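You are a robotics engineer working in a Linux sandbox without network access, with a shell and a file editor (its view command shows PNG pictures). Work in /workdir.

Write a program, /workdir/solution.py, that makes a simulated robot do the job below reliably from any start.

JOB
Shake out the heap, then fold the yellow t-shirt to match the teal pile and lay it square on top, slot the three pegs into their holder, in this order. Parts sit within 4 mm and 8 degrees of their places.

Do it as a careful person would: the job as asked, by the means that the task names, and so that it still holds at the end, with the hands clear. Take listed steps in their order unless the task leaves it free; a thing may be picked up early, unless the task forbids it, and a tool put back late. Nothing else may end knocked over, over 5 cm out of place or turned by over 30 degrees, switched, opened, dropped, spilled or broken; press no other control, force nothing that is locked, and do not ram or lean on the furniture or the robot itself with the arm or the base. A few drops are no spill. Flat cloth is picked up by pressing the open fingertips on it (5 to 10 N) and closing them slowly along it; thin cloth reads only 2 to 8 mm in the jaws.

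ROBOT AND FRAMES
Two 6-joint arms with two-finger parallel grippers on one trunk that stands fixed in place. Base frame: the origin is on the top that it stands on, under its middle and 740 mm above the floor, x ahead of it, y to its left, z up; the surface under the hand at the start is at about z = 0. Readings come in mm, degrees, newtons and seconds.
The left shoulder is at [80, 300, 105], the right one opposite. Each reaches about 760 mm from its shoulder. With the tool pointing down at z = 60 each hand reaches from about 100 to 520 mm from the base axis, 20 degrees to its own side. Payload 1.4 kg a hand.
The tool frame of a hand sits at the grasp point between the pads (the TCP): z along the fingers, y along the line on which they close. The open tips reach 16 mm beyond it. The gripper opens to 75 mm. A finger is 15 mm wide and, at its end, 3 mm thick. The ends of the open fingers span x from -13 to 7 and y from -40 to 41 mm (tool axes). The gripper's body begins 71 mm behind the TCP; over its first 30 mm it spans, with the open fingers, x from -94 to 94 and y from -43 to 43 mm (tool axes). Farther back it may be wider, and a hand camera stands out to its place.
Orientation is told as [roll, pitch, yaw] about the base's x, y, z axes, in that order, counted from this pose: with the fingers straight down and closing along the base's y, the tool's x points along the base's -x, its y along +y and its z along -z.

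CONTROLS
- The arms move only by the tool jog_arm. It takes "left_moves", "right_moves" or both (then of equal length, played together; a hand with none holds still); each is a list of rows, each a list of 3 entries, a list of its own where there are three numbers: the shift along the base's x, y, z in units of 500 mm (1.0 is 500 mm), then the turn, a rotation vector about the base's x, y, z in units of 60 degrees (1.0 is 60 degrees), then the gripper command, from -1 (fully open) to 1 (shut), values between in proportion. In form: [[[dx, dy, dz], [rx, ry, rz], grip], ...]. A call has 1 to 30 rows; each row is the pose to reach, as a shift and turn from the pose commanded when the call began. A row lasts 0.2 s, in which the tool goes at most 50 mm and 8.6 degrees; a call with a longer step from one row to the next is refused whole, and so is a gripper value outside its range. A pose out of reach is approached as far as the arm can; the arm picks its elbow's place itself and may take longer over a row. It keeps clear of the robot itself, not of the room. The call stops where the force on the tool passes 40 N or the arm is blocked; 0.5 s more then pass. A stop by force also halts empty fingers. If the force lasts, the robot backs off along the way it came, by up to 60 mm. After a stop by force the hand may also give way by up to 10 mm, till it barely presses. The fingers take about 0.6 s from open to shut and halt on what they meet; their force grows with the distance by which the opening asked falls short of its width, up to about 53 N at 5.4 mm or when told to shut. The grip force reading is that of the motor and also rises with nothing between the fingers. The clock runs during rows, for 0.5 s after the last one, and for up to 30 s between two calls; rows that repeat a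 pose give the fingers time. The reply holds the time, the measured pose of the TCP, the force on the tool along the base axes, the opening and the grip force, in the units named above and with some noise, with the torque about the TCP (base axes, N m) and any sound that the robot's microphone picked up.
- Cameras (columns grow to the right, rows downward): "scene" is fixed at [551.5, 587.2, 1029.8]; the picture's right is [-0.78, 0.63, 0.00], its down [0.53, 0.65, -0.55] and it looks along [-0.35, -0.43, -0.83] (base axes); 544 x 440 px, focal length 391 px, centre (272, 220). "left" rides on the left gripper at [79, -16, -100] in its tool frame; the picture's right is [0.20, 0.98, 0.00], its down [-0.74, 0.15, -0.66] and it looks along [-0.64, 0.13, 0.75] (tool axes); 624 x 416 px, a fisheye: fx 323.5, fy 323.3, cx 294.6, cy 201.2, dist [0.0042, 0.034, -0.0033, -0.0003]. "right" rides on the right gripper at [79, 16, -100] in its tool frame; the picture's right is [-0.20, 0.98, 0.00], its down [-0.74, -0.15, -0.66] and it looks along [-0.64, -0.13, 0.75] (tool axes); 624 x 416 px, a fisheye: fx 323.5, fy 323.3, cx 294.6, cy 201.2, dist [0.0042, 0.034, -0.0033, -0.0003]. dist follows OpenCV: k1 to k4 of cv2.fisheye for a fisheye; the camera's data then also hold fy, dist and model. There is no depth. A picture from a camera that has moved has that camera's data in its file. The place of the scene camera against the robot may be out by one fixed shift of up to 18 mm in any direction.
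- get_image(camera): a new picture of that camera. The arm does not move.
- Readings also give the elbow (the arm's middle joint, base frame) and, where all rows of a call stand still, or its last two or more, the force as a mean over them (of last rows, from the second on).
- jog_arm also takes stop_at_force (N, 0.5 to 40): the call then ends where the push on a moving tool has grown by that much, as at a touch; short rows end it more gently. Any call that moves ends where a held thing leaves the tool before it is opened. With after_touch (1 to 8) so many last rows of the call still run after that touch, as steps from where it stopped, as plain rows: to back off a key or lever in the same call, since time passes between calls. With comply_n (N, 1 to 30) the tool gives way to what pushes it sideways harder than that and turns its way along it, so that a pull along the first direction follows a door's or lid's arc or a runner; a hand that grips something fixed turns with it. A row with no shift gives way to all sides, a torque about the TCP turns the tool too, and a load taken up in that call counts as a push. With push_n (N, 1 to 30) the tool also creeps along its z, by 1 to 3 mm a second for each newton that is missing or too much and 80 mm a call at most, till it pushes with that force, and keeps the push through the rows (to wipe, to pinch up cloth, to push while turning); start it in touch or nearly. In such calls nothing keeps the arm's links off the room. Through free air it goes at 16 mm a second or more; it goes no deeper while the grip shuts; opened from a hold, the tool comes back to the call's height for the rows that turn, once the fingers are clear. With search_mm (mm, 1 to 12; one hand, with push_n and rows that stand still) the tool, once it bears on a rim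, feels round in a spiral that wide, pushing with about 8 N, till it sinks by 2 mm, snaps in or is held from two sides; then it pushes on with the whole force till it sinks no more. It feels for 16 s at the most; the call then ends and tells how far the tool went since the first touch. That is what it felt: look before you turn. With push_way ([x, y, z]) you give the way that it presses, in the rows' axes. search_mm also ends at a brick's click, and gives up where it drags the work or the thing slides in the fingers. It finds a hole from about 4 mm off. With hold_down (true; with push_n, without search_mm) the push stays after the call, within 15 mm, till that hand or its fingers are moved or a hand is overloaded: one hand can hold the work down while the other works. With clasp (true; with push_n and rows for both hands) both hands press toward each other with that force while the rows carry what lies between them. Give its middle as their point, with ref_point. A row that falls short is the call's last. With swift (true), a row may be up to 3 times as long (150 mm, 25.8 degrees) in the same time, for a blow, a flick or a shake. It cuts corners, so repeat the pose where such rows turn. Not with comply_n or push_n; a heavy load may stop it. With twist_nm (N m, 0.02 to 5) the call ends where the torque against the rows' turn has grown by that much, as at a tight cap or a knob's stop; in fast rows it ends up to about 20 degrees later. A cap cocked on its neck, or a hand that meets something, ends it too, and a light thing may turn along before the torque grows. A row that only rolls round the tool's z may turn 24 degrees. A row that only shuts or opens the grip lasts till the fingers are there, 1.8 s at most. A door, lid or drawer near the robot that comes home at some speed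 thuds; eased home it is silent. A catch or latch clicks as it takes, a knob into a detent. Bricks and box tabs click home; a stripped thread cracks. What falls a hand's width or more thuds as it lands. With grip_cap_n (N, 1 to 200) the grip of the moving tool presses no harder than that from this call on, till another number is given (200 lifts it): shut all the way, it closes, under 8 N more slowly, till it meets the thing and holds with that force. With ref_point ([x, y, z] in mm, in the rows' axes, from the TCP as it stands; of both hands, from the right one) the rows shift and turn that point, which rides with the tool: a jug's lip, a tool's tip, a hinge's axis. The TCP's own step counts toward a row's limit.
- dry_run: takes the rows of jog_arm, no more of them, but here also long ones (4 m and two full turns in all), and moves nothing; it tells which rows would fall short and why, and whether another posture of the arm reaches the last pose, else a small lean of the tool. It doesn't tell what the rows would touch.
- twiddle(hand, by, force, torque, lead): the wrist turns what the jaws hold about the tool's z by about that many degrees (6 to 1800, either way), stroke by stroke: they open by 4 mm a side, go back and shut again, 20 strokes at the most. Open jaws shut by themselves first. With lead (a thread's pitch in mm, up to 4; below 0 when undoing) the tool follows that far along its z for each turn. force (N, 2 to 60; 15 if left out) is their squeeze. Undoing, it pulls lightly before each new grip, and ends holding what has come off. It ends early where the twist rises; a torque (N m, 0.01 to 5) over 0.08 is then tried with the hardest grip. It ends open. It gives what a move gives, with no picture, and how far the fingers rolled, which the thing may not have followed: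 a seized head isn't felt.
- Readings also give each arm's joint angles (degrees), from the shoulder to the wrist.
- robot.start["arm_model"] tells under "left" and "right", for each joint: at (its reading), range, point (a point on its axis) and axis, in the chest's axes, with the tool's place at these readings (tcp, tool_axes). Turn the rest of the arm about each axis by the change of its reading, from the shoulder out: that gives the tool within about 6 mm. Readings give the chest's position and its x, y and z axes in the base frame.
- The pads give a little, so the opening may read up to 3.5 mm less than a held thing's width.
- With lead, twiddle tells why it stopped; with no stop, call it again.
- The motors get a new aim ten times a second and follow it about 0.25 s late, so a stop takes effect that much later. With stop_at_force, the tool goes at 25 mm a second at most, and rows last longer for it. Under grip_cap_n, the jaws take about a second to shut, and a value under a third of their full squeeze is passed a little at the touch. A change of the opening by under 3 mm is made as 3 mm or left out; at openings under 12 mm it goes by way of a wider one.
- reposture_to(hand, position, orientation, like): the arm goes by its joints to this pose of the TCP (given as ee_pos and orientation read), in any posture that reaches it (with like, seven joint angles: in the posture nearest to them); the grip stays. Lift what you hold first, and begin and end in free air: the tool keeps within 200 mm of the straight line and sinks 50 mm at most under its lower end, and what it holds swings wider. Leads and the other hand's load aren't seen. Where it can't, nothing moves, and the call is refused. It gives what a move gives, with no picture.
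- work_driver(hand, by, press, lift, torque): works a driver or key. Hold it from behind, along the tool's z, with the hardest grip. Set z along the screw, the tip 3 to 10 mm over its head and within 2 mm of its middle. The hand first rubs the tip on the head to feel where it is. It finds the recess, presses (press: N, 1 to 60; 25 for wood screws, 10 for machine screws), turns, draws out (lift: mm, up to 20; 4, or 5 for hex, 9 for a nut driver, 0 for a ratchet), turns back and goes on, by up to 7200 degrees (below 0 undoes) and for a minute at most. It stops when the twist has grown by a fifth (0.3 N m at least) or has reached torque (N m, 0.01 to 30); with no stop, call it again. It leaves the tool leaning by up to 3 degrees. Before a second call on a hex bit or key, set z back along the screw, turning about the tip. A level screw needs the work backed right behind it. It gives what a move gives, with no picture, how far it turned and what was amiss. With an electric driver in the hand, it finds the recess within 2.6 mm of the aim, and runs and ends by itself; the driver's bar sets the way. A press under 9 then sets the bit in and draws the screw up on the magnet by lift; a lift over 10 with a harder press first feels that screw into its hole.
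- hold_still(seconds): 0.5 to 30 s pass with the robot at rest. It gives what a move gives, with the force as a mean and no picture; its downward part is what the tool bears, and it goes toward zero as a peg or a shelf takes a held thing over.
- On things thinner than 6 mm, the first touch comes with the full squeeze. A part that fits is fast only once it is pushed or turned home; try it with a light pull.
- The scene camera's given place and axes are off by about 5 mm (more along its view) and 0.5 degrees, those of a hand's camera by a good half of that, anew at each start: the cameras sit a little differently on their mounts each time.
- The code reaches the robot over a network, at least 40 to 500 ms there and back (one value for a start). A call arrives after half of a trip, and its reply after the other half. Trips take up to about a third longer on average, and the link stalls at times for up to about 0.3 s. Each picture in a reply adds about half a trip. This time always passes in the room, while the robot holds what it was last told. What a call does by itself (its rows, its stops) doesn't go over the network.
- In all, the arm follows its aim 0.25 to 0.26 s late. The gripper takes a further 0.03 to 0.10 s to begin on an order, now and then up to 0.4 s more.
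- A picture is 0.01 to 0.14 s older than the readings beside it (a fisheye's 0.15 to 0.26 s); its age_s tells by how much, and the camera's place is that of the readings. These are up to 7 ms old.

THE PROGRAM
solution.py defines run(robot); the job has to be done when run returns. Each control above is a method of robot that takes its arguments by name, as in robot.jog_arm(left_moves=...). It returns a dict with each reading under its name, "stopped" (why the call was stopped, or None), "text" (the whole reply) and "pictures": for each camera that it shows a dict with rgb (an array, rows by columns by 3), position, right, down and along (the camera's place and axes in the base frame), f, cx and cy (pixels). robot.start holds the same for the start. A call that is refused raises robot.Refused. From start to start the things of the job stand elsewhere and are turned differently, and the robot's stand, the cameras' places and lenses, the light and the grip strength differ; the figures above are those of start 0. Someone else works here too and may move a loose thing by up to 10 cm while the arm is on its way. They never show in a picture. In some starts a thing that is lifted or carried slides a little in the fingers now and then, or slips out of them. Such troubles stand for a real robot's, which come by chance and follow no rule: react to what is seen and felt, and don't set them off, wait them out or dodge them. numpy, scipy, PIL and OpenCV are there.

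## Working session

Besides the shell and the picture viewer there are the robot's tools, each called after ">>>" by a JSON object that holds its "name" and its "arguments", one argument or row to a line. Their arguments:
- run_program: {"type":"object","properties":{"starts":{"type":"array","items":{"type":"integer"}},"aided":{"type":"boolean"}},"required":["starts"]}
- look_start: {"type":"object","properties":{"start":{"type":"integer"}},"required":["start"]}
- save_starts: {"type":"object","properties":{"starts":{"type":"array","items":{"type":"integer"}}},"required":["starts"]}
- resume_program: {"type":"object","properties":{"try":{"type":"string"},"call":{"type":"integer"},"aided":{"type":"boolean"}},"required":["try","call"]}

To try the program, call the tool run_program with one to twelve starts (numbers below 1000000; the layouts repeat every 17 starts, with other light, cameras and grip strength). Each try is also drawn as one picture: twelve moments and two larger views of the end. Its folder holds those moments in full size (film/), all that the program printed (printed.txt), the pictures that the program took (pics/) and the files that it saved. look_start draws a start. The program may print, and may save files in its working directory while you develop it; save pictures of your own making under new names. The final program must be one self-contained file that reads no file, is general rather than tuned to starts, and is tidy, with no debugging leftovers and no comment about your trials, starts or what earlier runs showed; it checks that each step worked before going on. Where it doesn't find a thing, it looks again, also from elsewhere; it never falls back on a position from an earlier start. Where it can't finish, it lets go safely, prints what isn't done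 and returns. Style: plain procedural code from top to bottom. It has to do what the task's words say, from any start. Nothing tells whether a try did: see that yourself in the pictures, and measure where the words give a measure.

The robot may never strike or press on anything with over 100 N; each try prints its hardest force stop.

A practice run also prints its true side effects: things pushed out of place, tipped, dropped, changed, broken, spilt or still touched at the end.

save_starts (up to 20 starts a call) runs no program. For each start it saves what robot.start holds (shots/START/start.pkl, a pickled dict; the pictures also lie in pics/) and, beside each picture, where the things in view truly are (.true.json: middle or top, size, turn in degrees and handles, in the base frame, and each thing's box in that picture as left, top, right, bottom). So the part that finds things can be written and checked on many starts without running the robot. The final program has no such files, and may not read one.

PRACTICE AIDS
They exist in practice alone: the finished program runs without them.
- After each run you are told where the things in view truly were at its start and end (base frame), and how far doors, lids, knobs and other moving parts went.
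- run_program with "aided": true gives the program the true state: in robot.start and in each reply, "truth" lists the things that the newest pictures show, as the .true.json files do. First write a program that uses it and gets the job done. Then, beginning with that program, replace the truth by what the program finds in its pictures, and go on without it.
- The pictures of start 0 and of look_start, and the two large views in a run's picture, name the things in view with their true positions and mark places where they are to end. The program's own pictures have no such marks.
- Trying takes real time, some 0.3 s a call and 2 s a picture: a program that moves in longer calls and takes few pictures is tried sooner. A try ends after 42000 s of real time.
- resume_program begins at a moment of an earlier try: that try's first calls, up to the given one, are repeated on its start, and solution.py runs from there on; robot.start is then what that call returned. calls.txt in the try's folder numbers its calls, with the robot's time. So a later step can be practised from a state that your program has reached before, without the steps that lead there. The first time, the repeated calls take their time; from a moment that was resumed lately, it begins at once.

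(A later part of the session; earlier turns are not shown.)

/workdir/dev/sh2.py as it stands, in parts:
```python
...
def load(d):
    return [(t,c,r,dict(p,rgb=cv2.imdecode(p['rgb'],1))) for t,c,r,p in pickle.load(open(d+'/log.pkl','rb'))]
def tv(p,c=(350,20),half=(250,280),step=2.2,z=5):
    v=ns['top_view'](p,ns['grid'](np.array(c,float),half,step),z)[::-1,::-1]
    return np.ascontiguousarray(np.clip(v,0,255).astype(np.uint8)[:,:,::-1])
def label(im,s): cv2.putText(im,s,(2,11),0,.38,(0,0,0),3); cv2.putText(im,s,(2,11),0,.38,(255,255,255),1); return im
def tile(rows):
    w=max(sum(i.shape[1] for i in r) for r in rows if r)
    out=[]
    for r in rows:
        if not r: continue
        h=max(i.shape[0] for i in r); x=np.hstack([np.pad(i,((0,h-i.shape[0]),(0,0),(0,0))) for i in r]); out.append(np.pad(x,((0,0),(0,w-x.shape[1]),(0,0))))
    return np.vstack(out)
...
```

>>> {"name": "run_program", "arguments": {
  "starts": [105,106,107,108,109,110,111,112,113,114,115,116]
}}

```text
start 105: the program ran to its end; ended at 405 s after 251 calls; force stops 0; side effects: none; picture: runs/040_start105/film.png
truly, at the start (base frame, mm): yellow t-shirt middle [357.0, 186.0, 33.0], its own corners (two of the hem, then the upper outer ends) [[292.0, 183.0, 2.0], [347.0, 181.0, 1.0], [385.0, 88.0, 1.0], [300.0, 264.0, 6.0]], the middle of its top edge [439.0, 180.0, 2.0], 20% lying open; peg holder middle [493.0, -392.0, 8.0], turned 84.0 degrees; red peg middle [497.0, -587.0, 17.0], turned 90.0 degrees; red peg middle [497.0, -540.0, 17.0], turned 90.0 degrees; red peg middle [497.0, -493.0, 17.0], turned 90.0 degrees; folded teal t-shirt middle [282.0, -498.0, 39.0], turned 91.0 degrees; folded teal t-shirt middle [284.0, -501.0, 18.0], turned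 89.0 degrees; laundry board middle [285.0, -501.0, 4.0], turned 90.0 degrees; checked napkin middle [223.0, -722.0, 25.0], its own corners [[254.0, -725.0, 1.0], [195.0, -649.0, 5.0], [148.0, -725.0, 39.0], [313.0, -754.0, 2.0]], 20% lying open; clothes peg board middle [497.0, -540.0, 4.0], turned 90.0 degrees
truly, at the end (base frame, mm): yellow t-shirt middle [306.0, -495.0, 64.0], its own corners (two of the hem, then the upper outer ends) [[209.0, -518.0, 55.0], [218.0, -476.0, 62.0], [265.0, -540.0, 70.0], [320.0, -463.0, 65.0]], the middle of its top edge [199.0, -528.0, 54.0], 25% lying open; peg holder middle [494.0, -397.0, 8.0], turned 80.0 degrees; red peg middle [491.0, -427.0, 17.0], turned 81.0 degrees; red peg middle [495.0, -397.0, 17.0], turned 80.0 degrees; red peg middle [500.0, -368.0, 17.0], turned 81.0 degrees; folded teal t-shirt middle [282.0, -498.0, 39.0], turned 91.0 degrees; folded teal t-shirt middle [284.0, -501.0, 18.0], turned 89.0 degrees; laundry board middle [285.0, -501.0, 4.0], turned 90.0 degrees; checked napkin middle [223.0, -722.0, 25.0], its own corners [[254.0, -725.0, 1.0], [195.0, -649.0, 5.0], [148.0, -725.0, 39.0], [313.0, -754.0, 2.0]], 20% lying open; clothes peg board middle [497.0, -540.0, 4.0], turned 90.0 degrees
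Done: the shirt
Done: the pegs

start 106: the program ran to its end; ended at 651 s after 380 calls; force stops 0; side effects: none; picture: runs/040_start106/film.png
truly, at the start (base frame, mm): yellow t-shirt middle [347.0, 174.0, 33.0], its own corners (two of the hem, then the upper outer ends) [[412.0, 177.0, 2.0], [357.0, 179.0, 1.0], [319.0, 272.0, 1.0], [404.0, 96.0, 6.0]], the middle of its top edge [265.0, 180.0, 2.0], 20% lying open; peg holder middle [497.0, -395.0, 8.0], turned 90.0 degrees; red peg middle [499.0, -588.0, 17.0], turned 90.0 degrees; red peg middle [499.0, -541.0, 17.0], turned 90.0 degrees; red peg middle [499.0, -494.0, 17.0], turned 90.0 degrees; folded teal t-shirt middle [277.0, -469.0, 39.0], turned 95.0 degrees; folded teal t-shirt middle [276.0, -475.0, 18.0], turned 93.0 degrees; laundry board middle [280.0, -471.0, 4.0], turned 94.0 degrees; checked napkin middle [223.0, -722.0, 25.0], its own corners [[254.0, -725.0, 1.0], [195.0, -649.0, 5.0], [148.0, -725.0, 39.0], [313.0, -754.0, 2.0]], 20% lying open; clothes peg board middle [499.0, -541.0, 4.0], turned 90.0 degrees
truly, at the end (base frame, mm): yellow t-shirt middle [293.0, -470.0, 66.0], its own corners (two of the hem, then the upper outer ends) [[204.0, -513.0, 57.0], [204.0, -458.0, 58.0], [285.0, -504.0, 76.0], [295.0, -463.0, 62.0]], the middle of its top edge [182.0, -482.0, 51.0], 24% lying open; peg holder middle [504.0, -407.0, 8.0], turned 80.0 degrees; red peg middle [506.0, -406.0, 17.0], turned 80.0 degrees; red peg middle [511.0, -377.0, 17.0], turned 80.0 degrees; red peg middle [497.0, -435.0, 17.0], turned 80.0 degrees; folded teal t-shirt middle [277.0, -469.0, 39.0], turned 95.0 degrees; folded teal t-shirt middle [276.0, -475.0, 18.0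], turned 93.0 degrees; laundry board middle [280.0, -471.0, 4.0], turned 94.0 degrees; checked napkin middle [223.0, -722.0, 25.0], its own corners [[254.0, -725.0, 1.0], [195.0, -649.0, 5.0], [148.0, -725.0, 39.0], [313.0, -754.0, 2.0]], 20% lying open; clothes peg board middle [499.0, -541.0, 4.0], turned 90.0 degrees
Done: the shirt
Trying again, as the peg does not go into its slot
Trying again, as the peg does not go into its slot
Done: the pegs

start 107: the program ran to its end; ended at 468 s after 283 calls; force stops 0; side effects: none; picture: runs/040_start107/film.png
truly, at the start (base frame, mm): yellow t-shirt middle [357.0, 186.0, 33.0], its own corners (two of the hem, then the upper outer ends) [[292.0, 183.0, 2.0], [347.0, 181.0, 1.0], [385.0, 88.0, 1.0], [300.0, 264.0, 6.0]], the middle of its top edge [439.0, 180.0, 2.0], 20% lying open; peg holder middle [497.0, -395.0, 8.0], turned 90.0 degrees; red peg middle [505.0, -593.0, 17.0], turned 95.0 degrees; red peg middle [500.0, -546.0, 17.0], turned 95.0 degrees; red peg middle [496.0, -500.0, 17.0], turned 95.0 degrees; folded teal t-shirt middle [282.0, -486.0, 39.0], turned 89.0 degrees; folded teal t-shirt middle [284.0, -488.0, 18.0], turned 87.0 degrees; laundry board middle [285.0, -489.0, 4.0], turned 88.0 degrees; checked napkin middle [223.0, -722.0, 25.0], its own corners [[254.0, -725.0, 1.0], [195.0, -649.0, 5.0], [148.0, -725.0, 39.0], [313.0, -754.0, 2.0]], 20% lying open; clothes peg board middle [500.0, -546.0, 4.0], turned 95.0 degrees
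truly, at the end (base frame, mm): yellow t-shirt middle [291.0, -481.0, 65.0], its own corners (two of the hem, then the upper outer ends) [[195.0, -491.0, 58.0], [219.0, -439.0, 54.0], [242.0, -511.0, 66.0], [266.0, -448.0, 62.0]], the middle of its top edge [179.0, -479.0, 53.0], 26% lying open; peg holder middle [502.0, -410.0, 8.0], turned 82.0 degrees; red peg middle [497.0, -440.0, 17.0], turned 83.0 degrees; red peg middle [502.0, -410.0, 17.0], turned 83.0 degrees; red peg middle [506.0, -380.0, 17.0], turned 83.0 degrees; folded teal t-shirt middle [282.0, -486.0, 39.0], turned 89.0 degrees; folded teal t-shirt middle [284.0, -488.0, 18.0], turned 87.0 degrees; laundry board middle [285.0, -489.0, 4.0], turned 88.0 degrees; checked napkin middle [223.0, -722.0, 25.0], its own corners [[254.0, -725.0, 1.0], [195.0, -649.0, 5.0], [148.0, -725.0, 39.0], [313.0, -754.0, 2.0]], 20% lying open; clothes peg board middle [500.0, -546.0, 4.0], turned 96.0 degrees
Done: the shirt
Done: the pegs

start 108: the program ran to its end; ended at 408 s after 280 calls; force stops 0; side effects: none; picture: runs/040_start108/film.png
truly, at the start (base frame, mm): yellow t-shirt middle [357.0, 186.0, 33.0], its own corners (two of the hem, then the upper outer ends) [[292.0, 183.0, 2.0], [347.0, 181.0, 1.0], [385.0, 88.0, 1.0], [300.0, 264.0, 6.0]], the middle of its top edge [439.0, 180.0, 2.0], 20% lying open; peg holder middle [497.0, -395.0, 8.0], turned 90.0 degrees; red peg middle [497.0, -587.0, 17.0], turned 90.0 degrees; red peg middle [497.0, -540.0, 17.0], turned 90.0 degrees; red peg middle [497.0, -493.0, 17.0], turned 90.0 degrees; folded teal t-shirt middle [287.0, -481.0, 39.0], turned 87.0 degrees; folded teal t-shirt middle [288.0, -481.0, 18.0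], turned 85.0 degrees; laundry board middle [289.0, -484.0, 4.0], turned 86.0 degrees; checked napkin middle [223.0, -722.0, 25.0], its own corners [[254.0, -725.0, 1.0], [195.0, -649.0, 5.0], [148.0, -725.0, 39.0], [313.0, -754.0, 2.0]], 20% lying open; clothes peg board middle [497.0, -540.0, 4.0], turned 90.0 degrees
truly, at the end (base frame, mm): yellow t-shirt middle [296.0, -474.0, 66.0], its own corners (two of the hem, then the upper outer ends) [[207.0, -497.0, 59.0], [226.0, -446.0, 53.0], [249.0, -517.0, 74.0], [300.0, -466.0, 60.0]], the middle of its top edge [185.0, -475.0, 51.0], 25% lying open; peg holder middle [498.0, -387.0, 8.0], turned 89.0 degrees; red peg middle [498.0, -418.0, 17.0], turned 89.0 degrees; red peg middle [499.0, -387.0, 17.0], turned 88.0 degrees; red peg middle [500.0, -358.0, 17.0], turned 89.0 degrees; folded teal t-shirt middle [287.0, -481.0, 39.0], turned 87.0 degrees; folded teal t-shirt middle [288.0, -481.0, 18.0], turned 85.0 degrees; laundry board middle [289.0, -484.0, 4.0], turned 86.0 degrees; checked napkin middle [223.0, -722.0, 25.0], its own corners [[254.0, -725.0, 1.0], [195.0, -649.0, 5.0], [148.0, -725.0, 39.0], [313.0, -754.0, 2.0]], 20% lying open; clothes peg board middle [497.0, -540.0, 4.0], turned 90.0 degrees
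Done: the shirt
Trying again, as the holder is not where it was seen
Done: the pegs

start 109: the program ran to its end; ended at 899 s after 507 calls; force stops 0; side effects: none; picture: runs/040_start109/film.png
truly, at the start (base frame, mm): yellow t-shirt middle [357.0, 186.0, 33.0], its own corners (two of the hem, then the upper outer ends) [[292.0, 183.0, 2.0], [347.0, 181.0, 1.0], [385.0, 88.0, 1.0], [300.0, 264.0, 6.0]], the middle of its top edge [439.0, 180.0, 2.0], 20% lying open; peg holder middle [508.0, -397.0, 8.0], turned 94.0 degrees; red peg middle [499.0, -595.0, 17.0], turned 94.0 degrees; red peg middle [496.0, -548.0, 17.0], turned 94.0 degrees; red peg middle [493.0, -501.0, 17.0], turned 94.0 degrees; folded teal t-shirt middle [281.0, -501.0, 39.0], turned 88.0 degrees; folded teal t-shirt middle [282.0, -502.0, 18.0], turned 86.0 degrees; laundry board middle [283.0, -504.0, 4.0], turned 87.0 degrees; checked napkin middle [223.0, -722.0, 25.0], its own corners [[254.0, -725.0, 1.0], [195.0, -649.0, 5.0], [148.0, -725.0, 39.0], [313.0, -754.0, 2.0]], 20% lying open; clothes peg board middle [496.0, -548.0, 4.0], turned 94.0 degrees
truly, at the end (base frame, mm): yellow t-shirt middle [294.0, -494.0, 65.0], its own corners (two of the hem, then the upper outer ends) [[192.0, -525.0, 56.0], [193.0, -466.0, 59.0], [257.0, -563.0, 71.0], [326.0, -492.0, 68.0]], the middle of its top edge [192.0, -491.0, 56.0], 23% lying open; peg holder middle [513.0, -398.0, 8.0], turned 94.0 degrees; red peg middle [517.0, -429.0, 17.0], turned 94.0 degrees; red peg middle [515.0, -398.0, 17.0], turned 95.0 degrees; red peg middle [512.0, -368.0, 17.0], turned 95.0 degrees; folded teal t-shirt middle [281.0, -501.0, 39.0], turned 88.0 degrees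; folded teal t-shirt middle [282.0, -502.0, 18.0], turned 86.0 degrees; laundry board middle [283.0, -504.0, 4.0], turned 87.0 degrees; checked napkin middle [223.0, -722.0, 25.0], its own corners [[254.0, -725.0, 1.0], [195.0, -649.0, 5.0], [148.0, -725.0, 39.0], [313.0, -754.0, 2.0]], 20% lying open; clothes peg board middle [496.0, -548.0, 4.0], turned 94.0 degrees
Beginning anew, as the shirt does not lie neatly on the pile
Not done: the shirt - the shirt does not lie neatly on the pile
Done: the pegs

start 110: the program ran to its end; ended at 495 s after 290 calls; force stops 0; side effects: none; picture: runs/040_start110/film.png
truly, at the start (base frame, mm): yellow t-shirt middle [347.0, 174.0, 33.0], its own corners (two of the hem, then the upper outer ends) [[412.0, 177.0, 2.0], [357.0, 179.0, 1.0], [319.0, 272.0, 1.0], [404.0, 96.0, 6.0]], the middle of its top edge [265.0, 180.0, 2.0], 20% lying open; peg holder middle [497.0, -396.0, 8.0], turned 86.0 degrees; red peg middle [497.0, -587.0, 17.0], turned 90.0 degrees; red peg middle [497.0, -540.0, 17.0], turned 90.0 degrees; red peg middle [497.0, -493.0, 17.0], turned 90.0 degrees; folded teal t-shirt middle [284.0, -476.0, 39.0], turned 95.0 degrees; folded teal t-shirt middle [283.0, -482.0, 18.0], turned 92.0 degrees; laundry board middle [287.0, -479.0, 4.0], turned 93.0 degrees; checked napkin middle [223.0, -722.0, 25.0], its own corners [[254.0, -725.0, 1.0], [195.0, -649.0, 5.0], [148.0, -725.0, 39.0], [313.0, -754.0, 2.0]], 20% lying open; clothes peg board middle [497.0, -540.0, 4.0], turned 90.0 degrees
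truly, at the end (base frame, mm): yellow t-shirt middle [294.0, -469.0, 64.0], its own corners (two of the hem, then the upper outer ends) [[204.0, -499.0, 57.0], [204.0, -427.0, 56.0], [259.0, -518.0, 70.0], [307.0, -477.0, 61.0]], the middle of its top edge [182.0, -470.0, 51.0], 26% lying open; peg holder middle [498.0, -405.0, 8.0], turned 83.0 degrees; red peg middle [496.0, -435.0, 17.0], turned 84.0 degrees; red peg middle [499.0, -405.0, 17.0], turned 82.0 degrees; red peg middle [502.0, -376.0, 17.0], turned 83.0 degrees
Trying again, as the cloth slipped from the fingers
Done: the shirt
Done: the pegs

start 111: the program ran to its end; ended at 389 s after 259 calls; force stops 0; side effects: none; picture: runs/040_start111/film.png
truly, at the start (base frame, mm): yellow t-shirt middle [357.0, 186.0, 33.0], its own corners (two of the hem, then the upper outer ends) [[292.0, 183.0, 2.0], [347.0, 181.0, 1.0], [385.0, 88.0, 1.0], [300.0, 264.0, 6.0]], the middle of its top edge [439.0, 180.0, 2.0], 20% lying open; peg holder middle [497.0, -395.0, 8.0], turned 90.0 degrees; red peg middle [497.0, -587.0, 17.0], turned 90.0 degrees; red peg middle [497.0, -540.0, 17.0], turned 90.0 degrees; red peg middle [497.0, -493.0, 17.0], turned 90.0 degrees; folded teal t-shirt middle [278.0, -443.0, 39.0], turned 88.0 degrees; folded teal t-shirt middle [279.0, -444.0, 18.0], turned 86.0 degrees; laundry board middle [280.0, -446.0, 4.0], turned 87.0 degrees; checked napkin middle [223.0, -722.0, 25.0], its own corners [[254.0, -725.0, 1.0], [195.0, -649.0, 5.0], [148.0, -725.0, 39.0], [313.0, -754.0, 2.0]], 20% lying open; clothes peg board middle [497.0, -540.0, 4.0], turned 90.0 degrees
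truly, at the end (base frame, mm): yellow t-shirt middle [297.0, -446.0, 65.0], its own corners (two of the hem, then the upper outer ends) [[203.0, -459.0, 54.0], [215.0, -415.0, 64.0], [235.0, -448.0, 71.0], [300.0, -440.0, 54.0]], the middle of its top edge [180.0, -444.0, 51.0], 26% lying open; peg holder middle [498.0, -401.0, 8.0], turned 93.0 degrees; red peg middle [501.0, -430.0, 17.0], turned 94.0 degrees; red peg middle [500.0, -400.0, 17.0], turned 93.0 degrees; red peg middle [497.0, -371.0, 17.0], turned 94.0 degrees; folded teal t-shirt middle [278.0, -443.0, 39.0], turned 88.0 degrees; folded teal t-shirt middle [279.0, -444.0, 18.0], turned 86.0 degrees; laundry board middle [280.0, -446.0, 4.0], turned 87.0 degrees; checked napkin middle [223.0, -722.0, 25.0], its own corners [[254.0, -725.0, 1.0], [195.0, -649.0, 5.0], [148.0, -725.0, 39.0], [313.0, -754.0, 2.0]], 20% lying open; clothes peg board middle [497.0, -540.0, 4.0], turned 90.0 degrees
Done: the shirt
Done: the pegs

start 112: the program ran to its end; ended at 422 s after 259 calls; force stops 0; side effects: none; picture: runs/040_start112/film.png
truly, at the start (base frame, mm): yellow t-shirt middle [357.0, 186.0, 33.0], its own corners (two of the hem, then the upper outer ends) [[292.0, 183.0, 2.0], [347.0, 181.0, 1.0], [385.0, 88.0, 1.0], [300.0, 264.0, 6.0]], the middle of its top edge [439.0, 180.0, 2.0], 20% lying open; peg holder middle [497.0, -395.0, 8.0], turned 90.0 degrees; red peg middle [492.0, -589.0, 17.0], turned 88.0 degrees; red peg middle [494.0, -542.0, 17.0], turned 88.0 degrees; red peg middle [495.0, -495.0, 17.0], turned 88.0 degrees; folded teal t-shirt middle [284.0, -491.0, 39.0], turned 89.0 degrees; folded teal t-shirt middle [285.0, -493.0, 18.0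], turned 86.0 degrees; laundry board middle [287.0, -495.0, 4.0], turned 88.0 degrees; checked napkin middle [223.0, -722.0, 25.0], its own corners [[254.0, -725.0, 1.0], [195.0, -649.0, 5.0], [148.0, -725.0, 39.0], [313.0, -754.0, 2.0]], 20% lying open; clothes peg board middle [494.0, -542.0, 4.0], turned 88.0 degrees
truly, at the end (base frame, mm): yellow t-shirt middle [294.0, -485.0, 64.0], its own corners (two of the hem, then the upper outer ends) [[202.0, -498.0, 60.0], [213.0, -439.0, 52.0], [258.0, -530.0, 74.0], [305.0, -461.0, 55.0]], the middle of its top edge [180.0, -493.0, 51.0], 26% lying open; peg holder middle [498.0, -400.0, 8.0], turned 89.0 degrees; red peg middle [497.0, -431.0, 17.0], turned 90.0 degrees; red peg middle [499.0, -400.0, 17.0], turned 89.0 degrees; red peg middle [499.0, -370.0, 17.0], turned 90.0 degrees
Done: the shirt
Done: the pegs

start 113: the program ran to its end; ended at 842 s after 495 calls; force stops 0; side effects: none; picture: runs/040_start113/film.png
truly, at the start (base frame, mm): yellow t-shirt middle [357.0, 186.0, 33.0], its own corners (two of the hem, then the upper outer ends) [[292.0, 183.0, 2.0], [347.0, 181.0, 1.0], [385.0, 88.0, 1.0], [300.0, 264.0, 6.0]], the middle of its top edge [439.0, 180.0, 2.0], 20% lying open; peg holder middle [497.0, -395.0, 8.0], turned 90.0 degrees; red peg middle [497.0, -587.0, 17.0], turned 90.0 degrees; red peg middle [497.0, -540.0, 17.0], turned 90.0 degrees; red peg middle [497.0, -493.0, 17.0], turned 90.0 degrees; folded teal t-shirt middle [274.0, -459.0, 39.0], turned 100.0 degrees; folded teal t-shirt middle [275.0, -469.0, 18.0], turned 97.0 degrees; laundry board middle [278.0, -462.0, 4.0], turned 98.0 degrees; checked napkin middle [223.0,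 -722.0, 25.0], its own corners [[254.0, -725.0, 1.0], [195.0, -649.0, 5.0], [148.0, -725.0, 39.0], [313.0, -754.0, 2.0]], 20% lying open; clothes peg board middle [497.0, -540.0, 4.0], turned 90.0 degrees
truly, at the end (base frame, mm): yellow t-shirt middle [290.0, -452.0, 63.0], its own corners (two of the hem, then the upper outer ends) [[205.0, -485.0, 64.0], [213.0, -419.0, 57.0], [243.0, -485.0, 65.0], [252.0, -430.0, 54.0]], the middle of its top edge [179.0, -480.0, 51.0], 28% lying open; peg holder middle [499.0, -402.0, 8.0], turned 90.0 degrees; red peg middle [500.0, -432.0, 17.0], turned 90.0 degrees; red peg middle [500.0, -402.0, 17.0], turned 90.0 degrees; red peg middle [500.0, -372.0, 17.0], turned 89.0 degrees; folded teal t-shirt middle [274.0, -460.0, 39.0], turned 100.0 degrees; folded teal t-shirt middle [275.0, -469.0, 18.0], turned 97.0 degrees; laundry board middle [278.0, -462.0, 4.0], turned 98.0 degrees; checked napkin middle [223.0, -722.0, 25.0], its own corners [[254.0, -725.0, 1.0], [195.0, -649.0, 5.0], [148.0, -725.0, 39.0], [313.0, -754.0, 2.0]], 20% lying open; clothes peg board middle [497.0, -540.0, 4.0], turned 90.0 degrees
Beginning anew, as the shirt does not lie neatly on the pile
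Done: the shirt
Done: the pegs

start 114: the program ran to its end; ended at 470 s after 272 calls; force stops 0; side effects: none; picture: runs/040_start114/film.png
truly, at the start (base frame, mm): yellow t-shirt middle [347.0, 324.0, 33.0], its own corners (two of the hem, then the upper outer ends) [[412.0, 327.0, 2.0], [357.0, 329.0, 1.0], [319.0, 422.0, 1.0], [404.0, 246.0, 6.0]], the middle of its top edge [265.0, 330.0, 2.0], 20% lying open; peg holder middle [513.0, -240.0, 8.0], turned 84.0 degrees; red peg middle [509.0, -446.0, 17.0], turned 88.0 degrees; red peg middle [511.0, -399.0, 17.0], turned 88.0 degrees; red peg middle [512.0, -352.0, 17.0], turned 88.0 degrees; folded teal t-shirt middle [280.0, -321.0, 39.0], turned 92.0 degrees; folded teal t-shirt middle [282.0, -325.0, 18.0], turned 89.0 degrees; laundry board middle [283.0, -324.0, 4.0], turned 91.0 degrees; clothes peg board middle [511.0, -399.0, 4.0], turned 88.0 degrees; tasting cup middle [380.0, 280.0, -207.0], turned 90.0 degrees; tasting cup middle [380.0, 366.0, -207.0], turned 90.0 degrees; checked napkin middle [223.0, -572.0, 25.0], its own corners [[254.0, -575.0, 1.0], [195.0, -499.0, 5.0], [148.0, -575.0, 39.0], [313.0, -604.0, 2.0]], 20% lying open; tasting cup middle [380.0, 194.0, -207.0], turned 90.0 degrees; maize roller middle [382.0, -305.0, -220.0], turned 90.0 degrees; bean roller middle [382.0, -250.0, -220.0], turned 90.0 degrees; cup board middle [337.0, 280.0, -225.0], turned 90.0 degrees
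truly, at the end (base frame, mm): yellow t-shirt middle [287.0, -323.0, 67.0], its own corners (two of the hem, then the upper outer ends) [[195.0, -358.0, 57.0], [210.0, -274.0, 55.0], [294.0, -343.0, 73.0], [282.0, -332.0, 59.0]], the middle of its top edge [176.0, -309.0, 60.0], 24% lying open; peg holder middle [514.0, -239.0, 8.0], turned 87.0 degrees; red peg middle [512.0, -268.0, 17.0], turned 86.0 degrees; red peg middle [515.0, -239.0, 17.0], turned 87.0 degrees; red peg middle [515.0, -208.0, 17.0], turned 87.0 degrees; checked napkin middle [223.0, -572.0, 25.0], its own corners [[254.0, -575.0, 1.0], [195.0, -499.0, 5.0], [148.0, -575.0, 39.0], [313.0, -604.0, 2.0]], 20% lying open; folded teal t-shirt middle [280.0, -321.0, 39.0], turned 92.0 degrees; folded teal t-shirt middle [282.0, -325.0, 18.0], turned 89.0 degrees; laundry board middle [283.0, -324.0, 4.0], turned 91.0 degrees; goods board middle [282.0, 475.0, -236.0], turned 90.0 degrees; seeder beak board middle [257.0, -475.0, -232.0], turned 90.0 degrees; clothes peg board middle [511.0, -399.0, 4.0], turned 88.0 degrees
Done: the shirt
Done: the pegs

start 115: the program ran to its end; ended at 484 s after 266 calls; force stops 0; side effects: none; picture: runs/040_start115/film.png
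truly, at the start (base frame, mm): yellow t-shirt middle [347.0, 174.0, 33.0], its own corners (two of the hem, then the upper outer ends) [[412.0, 177.0, 2.0], [357.0, 179.0, 1.0], [319.0, 272.0, 1.0], [404.0, 96.0, 6.0]], the middle of its top edge [265.0, 180.0, 2.0], 20% lying open; peg holder middle [505.0, -397.0, 8.0], turned 88.0 degrees; red peg middle [489.0, -597.0, 17.0], turned 89.0 degrees; red peg middle [489.0, -550.0, 17.0], turned 89.0 degrees; red peg middle [490.0, -503.0, 17.0], turned 89.0 degrees; folded teal t-shirt middle [279.0, -495.0, 39.0], turned 89.0 degrees; folded teal t-shirt middle [280.0, -497.0, 18.0], turned 87.0 degrees; laundry board middle [281.0, -498.0, 4.0], turned 88.0 degrees; checked napkin middle [223.0, -722.0, 25.0], its own corners [[254.0, -725.0, 1.0], [195.0, -649.0, 5.0], [148.0, -725.0, 39.0], [313.0, -754.0, 2.0]], 20% lying open; clothes peg board middle [489.0, -550.0, 4.0], turned 89.0 degrees
truly, at the end (base frame, mm): yellow t-shirt middle [295.0, -487.0, 67.0], its own corners (two of the hem, then the upper outer ends) [[210.0, -499.0, 63.0], [220.0, -459.0, 58.0], [245.0, -476.0, 60.0], [298.0, -461.0, 70.0]], the middle of its top edge [186.0, -469.0, 51.0], 23% lying open; peg holder middle [506.0, -403.0, 8.0], turned 87.0 degrees; red peg middle [506.0, -432.0, 17.0], turned 87.0 degrees; red peg middle [508.0, -402.0, 17.0], turned 88.0 degrees; red peg middle [509.0, -373.0, 17.0], turned 87.0 degrees
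Done: the shirt
Done: the pegs

start 116: the program ran to its end; ended at 436 s after 293 calls; force stops 0; side effects: none; picture: runs/040_start116/film.png
truly, at the start (base frame, mm): yellow t-shirt middle [358.0, 336.0, 32.0], its own corners (two of the hem, then the upper outer ends) [[292.0, 333.0, 2.0], [347.0, 331.0, 1.0], [385.0, 238.0, 1.0], [300.0, 414.0, 6.0]], the middle of its top edge [439.0, 330.0, 2.0], 20% lying open; peg holder middle [512.0, -244.0, 8.0], turned 87.0 degrees; red peg middle [497.0, -437.0, 17.0], turned 90.0 degrees; red peg middle [497.0, -390.0, 17.0], turned 90.0 degrees; red peg middle [497.0, -343.0, 17.0], turned 90.0 degrees; folded teal t-shirt middle [279.0, -366.0, 39.0], turned 93.0 degrees; folded teal t-shirt middle [280.0, -371.0, 18.0], turned 90.0 degrees; clothes peg board middle [497.0, -390.0, 4.0], turned 90.0 degrees; laundry board middle [282.0, -369.0, 4.0], turned 92.0 degrees; checked napkin middle [223.0, -572.0, 25.0], its own corners [[254.0, -575.0, 1.0], [195.0, -499.0, 5.0], [148.0, -575.0, 39.0], [313.0, -604.0, 2.0]], 20% lying open
truly, at the end (base frame, mm): yellow t-shirt middle [292.0, -370.0, 66.0], its own corners (two of the hem, then the upper outer ends) [[203.0, -397.0, 59.0], [200.0, -358.0, 64.0], [235.0, -415.0, 72.0], [305.0, -352.0, 68.0]], the middle of its top edge [182.0, -378.0, 51.0], 25% lying open; peg holder middle [512.0, -251.0, 8.0], turned 86.0 degrees; red peg middle [511.0, -281.0, 17.0], turned 86.0 degrees; red peg middle [513.0, -251.0, 17.0], turned 86.0 degrees; red peg middle [516.0, -221.0, 17.0], turned 86.0 degrees; checked napkin middle [223.0, -572.0, 25.0], its own corners [[254.0, -575.0, 1.0], [195.0, -499.0, 5.0], [148.0, -575.0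, 39.0], [313.0, -604.0, 2.0]], 20% lying open; folded teal t-shirt middle [279.0, -366.0, 39.0], turned 93.0 degrees; folded teal t-shirt middle [280.0, -371.0, 18.0], turned 90.0 degrees; laundry board middle [282.0, -369.0, 4.0], turned 92.0 degrees; clothes peg board middle [497.0, -390.0, 4.0], turned 90.0 degrees
Trying again, as the fingers do not get hold of the cloth
Done: the shirt
Done: the pegs
```

```bash
cd /workdir; cmp solution.py old/solution_040.py && echo same; ls runs/040_start109; ls runs/040_start109/pics | head -8; ls runs/040_start109/pics | wc -l; ls runs/040_start109/film; head -c 1200 runs/040_start109/calls.txt; echo; cat runs/040_start109/pics/$(ls runs/040_start109/pics | grep json | sed -n 5p) | head -c 900; echo; cat dev/stk2.py
```

```text
same
calls.txt
film
film.png
pics
printed.txt
solution.py
000_left.json
000_left.png
000_right.json
000_right.png
000_scene.json
000_scene.png
002_scene.json
002_scene.png
252
00_0s.png
01_46s.png
02_103s.png
03_156s.png
04_232s.png
05_330s.png
06_453s.png
07_523s.png
08_579s.png
09_643s.png
10_774s.png
11_899s.png
1 2.1 s jog_arm
2 2.2 s get_image
3 5.0 s jog_arm
4 5.8 s jog_arm
5 6.0 s get_image
6 9.4 s jog_arm
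7 10.2 s jog_arm
8 10.4 s get_image
9 12.5 s jog_arm
10 12.6 s get_image
11 15.1 s jog_arm
12 16.0 s jog_arm
13 16.1 s get_image
14 20.1 s jog_arm
15 20.2 s get_image
16 20.5 s get_image
17 21.9 s jog_arm
18 24.6 s jog_arm
19 28.7 s jog_arm
20 30.0 s jog_arm
21 31.1 s jog_arm
22 32.3 s jog_arm
23 33.4 s jog_arm
24 35.2 s jog_arm
25 37.2 s jog_arm
26 41.5 s jog_arm
27 43.7 s jog_arm
28 46.3 s jog_arm
29 46.4 s get_image
30 49.5 s jog_arm
31 50.4 s jog_arm
32 50.5 s get_image
33 54.3 s jog_arm
34 54.5 s get_image
35 54.7 s get_image
36 56.0 s jog_arm
37 56.1 s get_image
38 56.4 s get_image
39 57.7 s jog_arm
40 60.4 s jog_arm
41 68.4 s jog_arm
42 70.3 s jog_arm
43 72.5 s jog_arm
44 75.4 s jog_arm
45 75.5 s get_image
46 78.8 s jog_arm
47 79.0 s get_image
48 79.2 s get_image
49 80.9 s jog_arm
50 83.6 s jog_arm
51 90.9 s jog_arm
52 92.0 s jog_arm
53 97.0 s jog_arm
54 99.3 s jog_arm
55 102.5 s jog_arm
56 102.6 s get_image
57 105.9 s jog_arm
58 106.8 s jog_arm
59 107.0 s get_image
60 110.1 s jog_arm
61 110.2 s get_image
62 112.6 s jog_arm
63 113.5 s jog_arm
64 113.6 s get_image
65 115.5 s jo
{"position": [285.6, -500.7, 441.7], "right": [-0.7165, 0.3493, -0.6039], "down": [0.329, 0.9325, 0.149], "along": [0.6152, -0.092, -0.783], "f": 323.5, "cx": 294.6, "cy": 201.2, "fy": 323.3, "dist": [0.0042, 0.034, -0.0033, -0.0003], "model": "fisheye", "age_s": 0.245}
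# stk2.py out runs... : stack with pile outline (blue) and yellow mask outline (magenta)
import sys; sys.path.insert(0,'/workdir/dev')
from sh2 import *
ims=[]
for d in sys.argv[2:]:
    L=load(d); Pp=None
    for t,c,r,p in L:
        if re.search(r'(stack.see_pile|\.stack$|^stack)',t) and 'fault' not in t and c=='right' and r['right_ee_pos'][2]>200: Pp=p
        if 'stack_fault' in t:
            ctr0=np.array(Pp['position'][:2]); P=ns['footprint'](Pp,ns['teal'],(280,-430),330,2,(38,)); ctr,u=ns['box_of'](P)[:2]; v=ns['left_of'](u); st=.75; n=199.5*st
            im=tv(p,ctr,(n,n),st,58)
            px=lambda P:np.int32(np.round(200-(np.array(P)[...,:2]-ctr)/st))[...,::-1].copy()
            Y=ns['footprint'](p,ns['deep_yellow'],ctr,200,2,(58,))
            for Q,col in ((P,(255,0,0)),(Y,(255,0,255))):
                m=np.uint8(ns['raster'](Q,ctr,200,2)); G=ns['grid'](ctr,200,2)
                for k in cv2.findContours(m,cv2.RETR_EXTERNAL,cv2.CHAIN_APPROX_NONE)[0]: cv2.polylines(im,[px(G[k[:,0,1],k[:,0,0]])],True,col,1)
            ims.append(label(im,'%s #%d'%(d.split('start')[-1],r['n'])))
cv2.imwrite(sys.argv[1],tile([ims[i:i+4] for i in range(0,len(ims),4)]))
```

View /workdir/runs/040_start109/film.png

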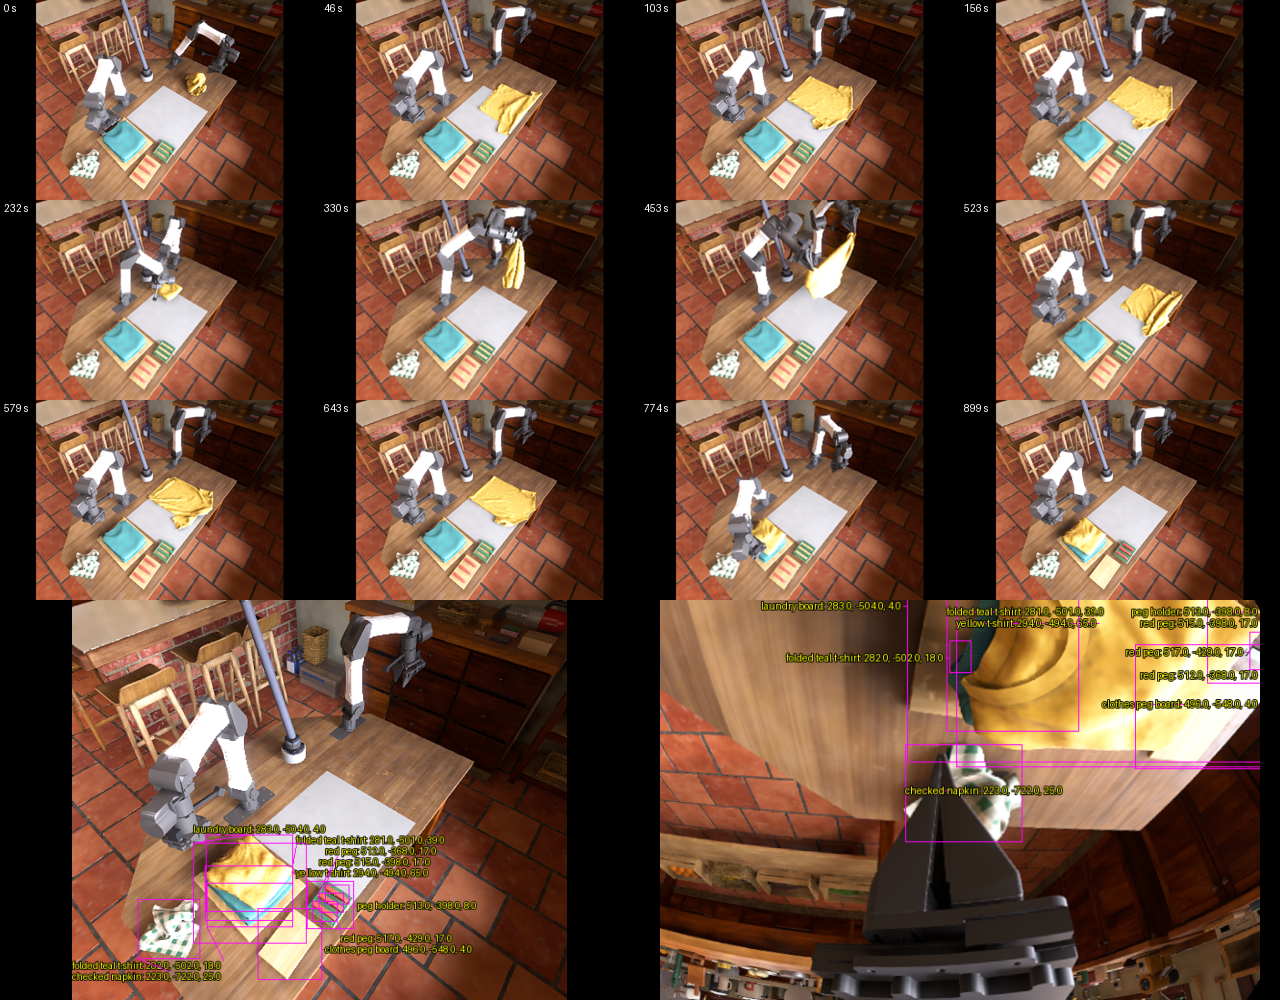

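```bash
cd /workdir; cat > dev/stk3.py <<'EOF'
# stk3.py out runs... : stacks of clean runs, from pics/; pile outline blue, yellow mask magenta
import sys,glob,json; sys.path.insert(0,'/workdir/dev')
from sh2 import *
g={}; exec(open(os.environ.get('SOL','/workdir/solution.py')).read(),g)
def pic(f):
    p=json.load(open(f)); p={k:(np.array(v) if isinstance(v,list) else v) for k,v in p.items()}
    p['rgb']=cv2.imread(f[:-4]+'png')[:,:,::-1].copy(); return p
def stacks(d):
    Pp=None; out=[]
    for f in sorted(glob.glob(d+'/pics/*_right.json'),key=lambda f:int(os.path.basename(f).split('_')[0])):
        pos=json.load(open(f))['position']
        if pos[2]>425 and pos[1]<-230 and pos[0]<400:
            p=pic(f); T=g['footprint'](p,g['teal'],pos,250,2,(38,))
            if len(T)>8000: Pp=(p,T)
            elif Pp: out.append((int(os.path.basename(f).split('_')[0]),Pp,p))
    return out
if __name__=='__main__':
    ims=[]; g['in_view']=lambda pic,h,places,z:np.ones(places.shape[:2],bool)
    for d in sys.argv[2:]:
        for n,(pp,P),p in stacks(d):
            ctr,u,pl,pw=g['box_of'](P); st=.8; h=189.5*st; g['state']['pile']=P
            im=tv(p,ctr,(h,h),st,58); px=lambda P:np.int32(np.round(190-(np.array(P)[...,:2]-ctr)/st))[...,::-1].copy()
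            Y=g['footprint'](p,g['deep_yellow'],ctr,200,2,(58,)); m,a,l,w=g['box_of'](Y,u)
            g['see_folded']=lambda *k:(Y,p); e,out=g['outline_of'](Y,ctr,u); sh,col=g['neckline'](p,'right',m-a*(l/2-65),(35,50),-a,62)
            print(d.split('start')[-1],'#%d'%n,'pile %dx%d'%(pl,pw),'shirt %dx%d'%(l,w),'beyond',(e-g['outline_of'](P,ctr,u)[0]).round(),'out',g['outline_of'](Y,m,a)[1].round(),'turn %d'%(g['angle'](a)-g['angle'](u)),'fill %.2f'%(4*len(Y)/l/w),'collar %.1f %d'%(sh,(col-m)@g['left_of'](a)),'FAULT %.2f'%g['stack_fault']())
            for Q,c in ((P,(255,0,0)),(Y,(255,0,255))):
                k=np.uint8(g['raster'](Q,ctr,200,2)); G=g['grid'](ctr,200,2)
                for q in cv2.findContours(k,cv2.RETR_EXTERNAL,cv2.CHAIN_APPROX_NONE)[0]: cv2.polylines(im,[px(G[q[:,0,1],q[:,0,0]])],True,c,1)
            ims.append(label(im,'%s #%d'%(d.split('start')[-1],n)))
    cv2.imwrite(sys.argv[1],tile([ims[i:i+5] for i in range(0,len(ims),5)]))
EOF
python dev/stk3.py /tmp/a.png runs/040_*
```

```text
105 #200 pile 214x175 shirt 226x198 beyond [ 13.   3. -12.  13.] out [ 2.  7. 16.  2.] turn 1 fill 0.87 collar 1.4 -26 FAULT 1.04
106 #188 pile 220x181 shirt 235x198 beyond [12. -0. -2. 10.] out [ 1.  8. 11.  2.] turn -1 fill 0.83 collar 2.2 -3 FAULT 0.91
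107 #200 pile 217x177 shirt 231x199 beyond [ 7. 12.  6.  5.] out [1. 2. 7. 4.] turn -1 fill 0.88 collar 1.2 2 FAULT 0.64
108 #195 pile 217x178 shirt 214x180 beyond [-5.  5.  2. -4.] out [1. 2. 7. 2.] turn 3 fill 0.92 collar 1.7 0 FAULT 0.62
109 #211 pile 218x179 shirt 224x196 beyond [ 11.  -4. -13.  -1.] out [ 2.  4. 12. 22.] turn 3 fill 0.81 collar 3.4 -4 FAULT 1.44
109 #457 pile 218x179 shirt 206x183 beyond [-10.   4.  -6.  -9.] out [ 4.  4.  8. 10.] turn 3 fill 0.85 collar 2.2 7 FAULT 1.07
110 #231 pile 219x181 shirt 226x194 beyond [ 2. 12.  5. -9.] out [ 2.  2.  8. 10.] turn -4 fill 0.88 collar 2.0 0 FAULT 0.74
111 #203 pile 224x182 shirt 234x193 beyond [11.  0. -1.  6.] out [2. 3. 7. 5.] turn 0 fill 0.89 collar 2.5 -1 FAULT 0.45
112 #196 pile 216x178 shirt 224x188 beyond [ 1.  9.  5. -0.] out [ 0.  2. 10.  4.] turn 1 fill 0.92 collar 2.2 -10 FAULT 0.67
113 #222 pile 221x180 shirt 223x198 beyond [ 17.   8. -20.  -4.] out [ 3. 12. 11.  3.] turn 4 fill 0.85 collar 2.4 -26 FAULT 1.32
113 #448 pile 221x180 shirt 229x211 beyond [ 8. 15. -2.  9.] out [ 3. 10.  8.  1.] turn 3 fill 0.89 collar 2.8 -2 FAULT 1.11
114 #200 pile 219x181 shirt 229x181 beyond [ 0. -3.  4. -4.] out [ 2.  2. 11.  8.] turn 1 fill 0.88 collar 1.8 22 FAULT 0.74
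115 #186 pile 216x175 shirt 215x166 beyond [  0.   2.  -4. -16.] out [2. 5. 8. 1.] turn -2 fill 0.90 collar 1.4 10 FAULT 1.11
116 #239 pile 220x178 shirt 228x194 beyond [ 2. -1.  1. -3.] out [ 1.  8. 10. 14.] turn 0 fill 0.85 collar 2.0 -6 FAULT 0.93
```

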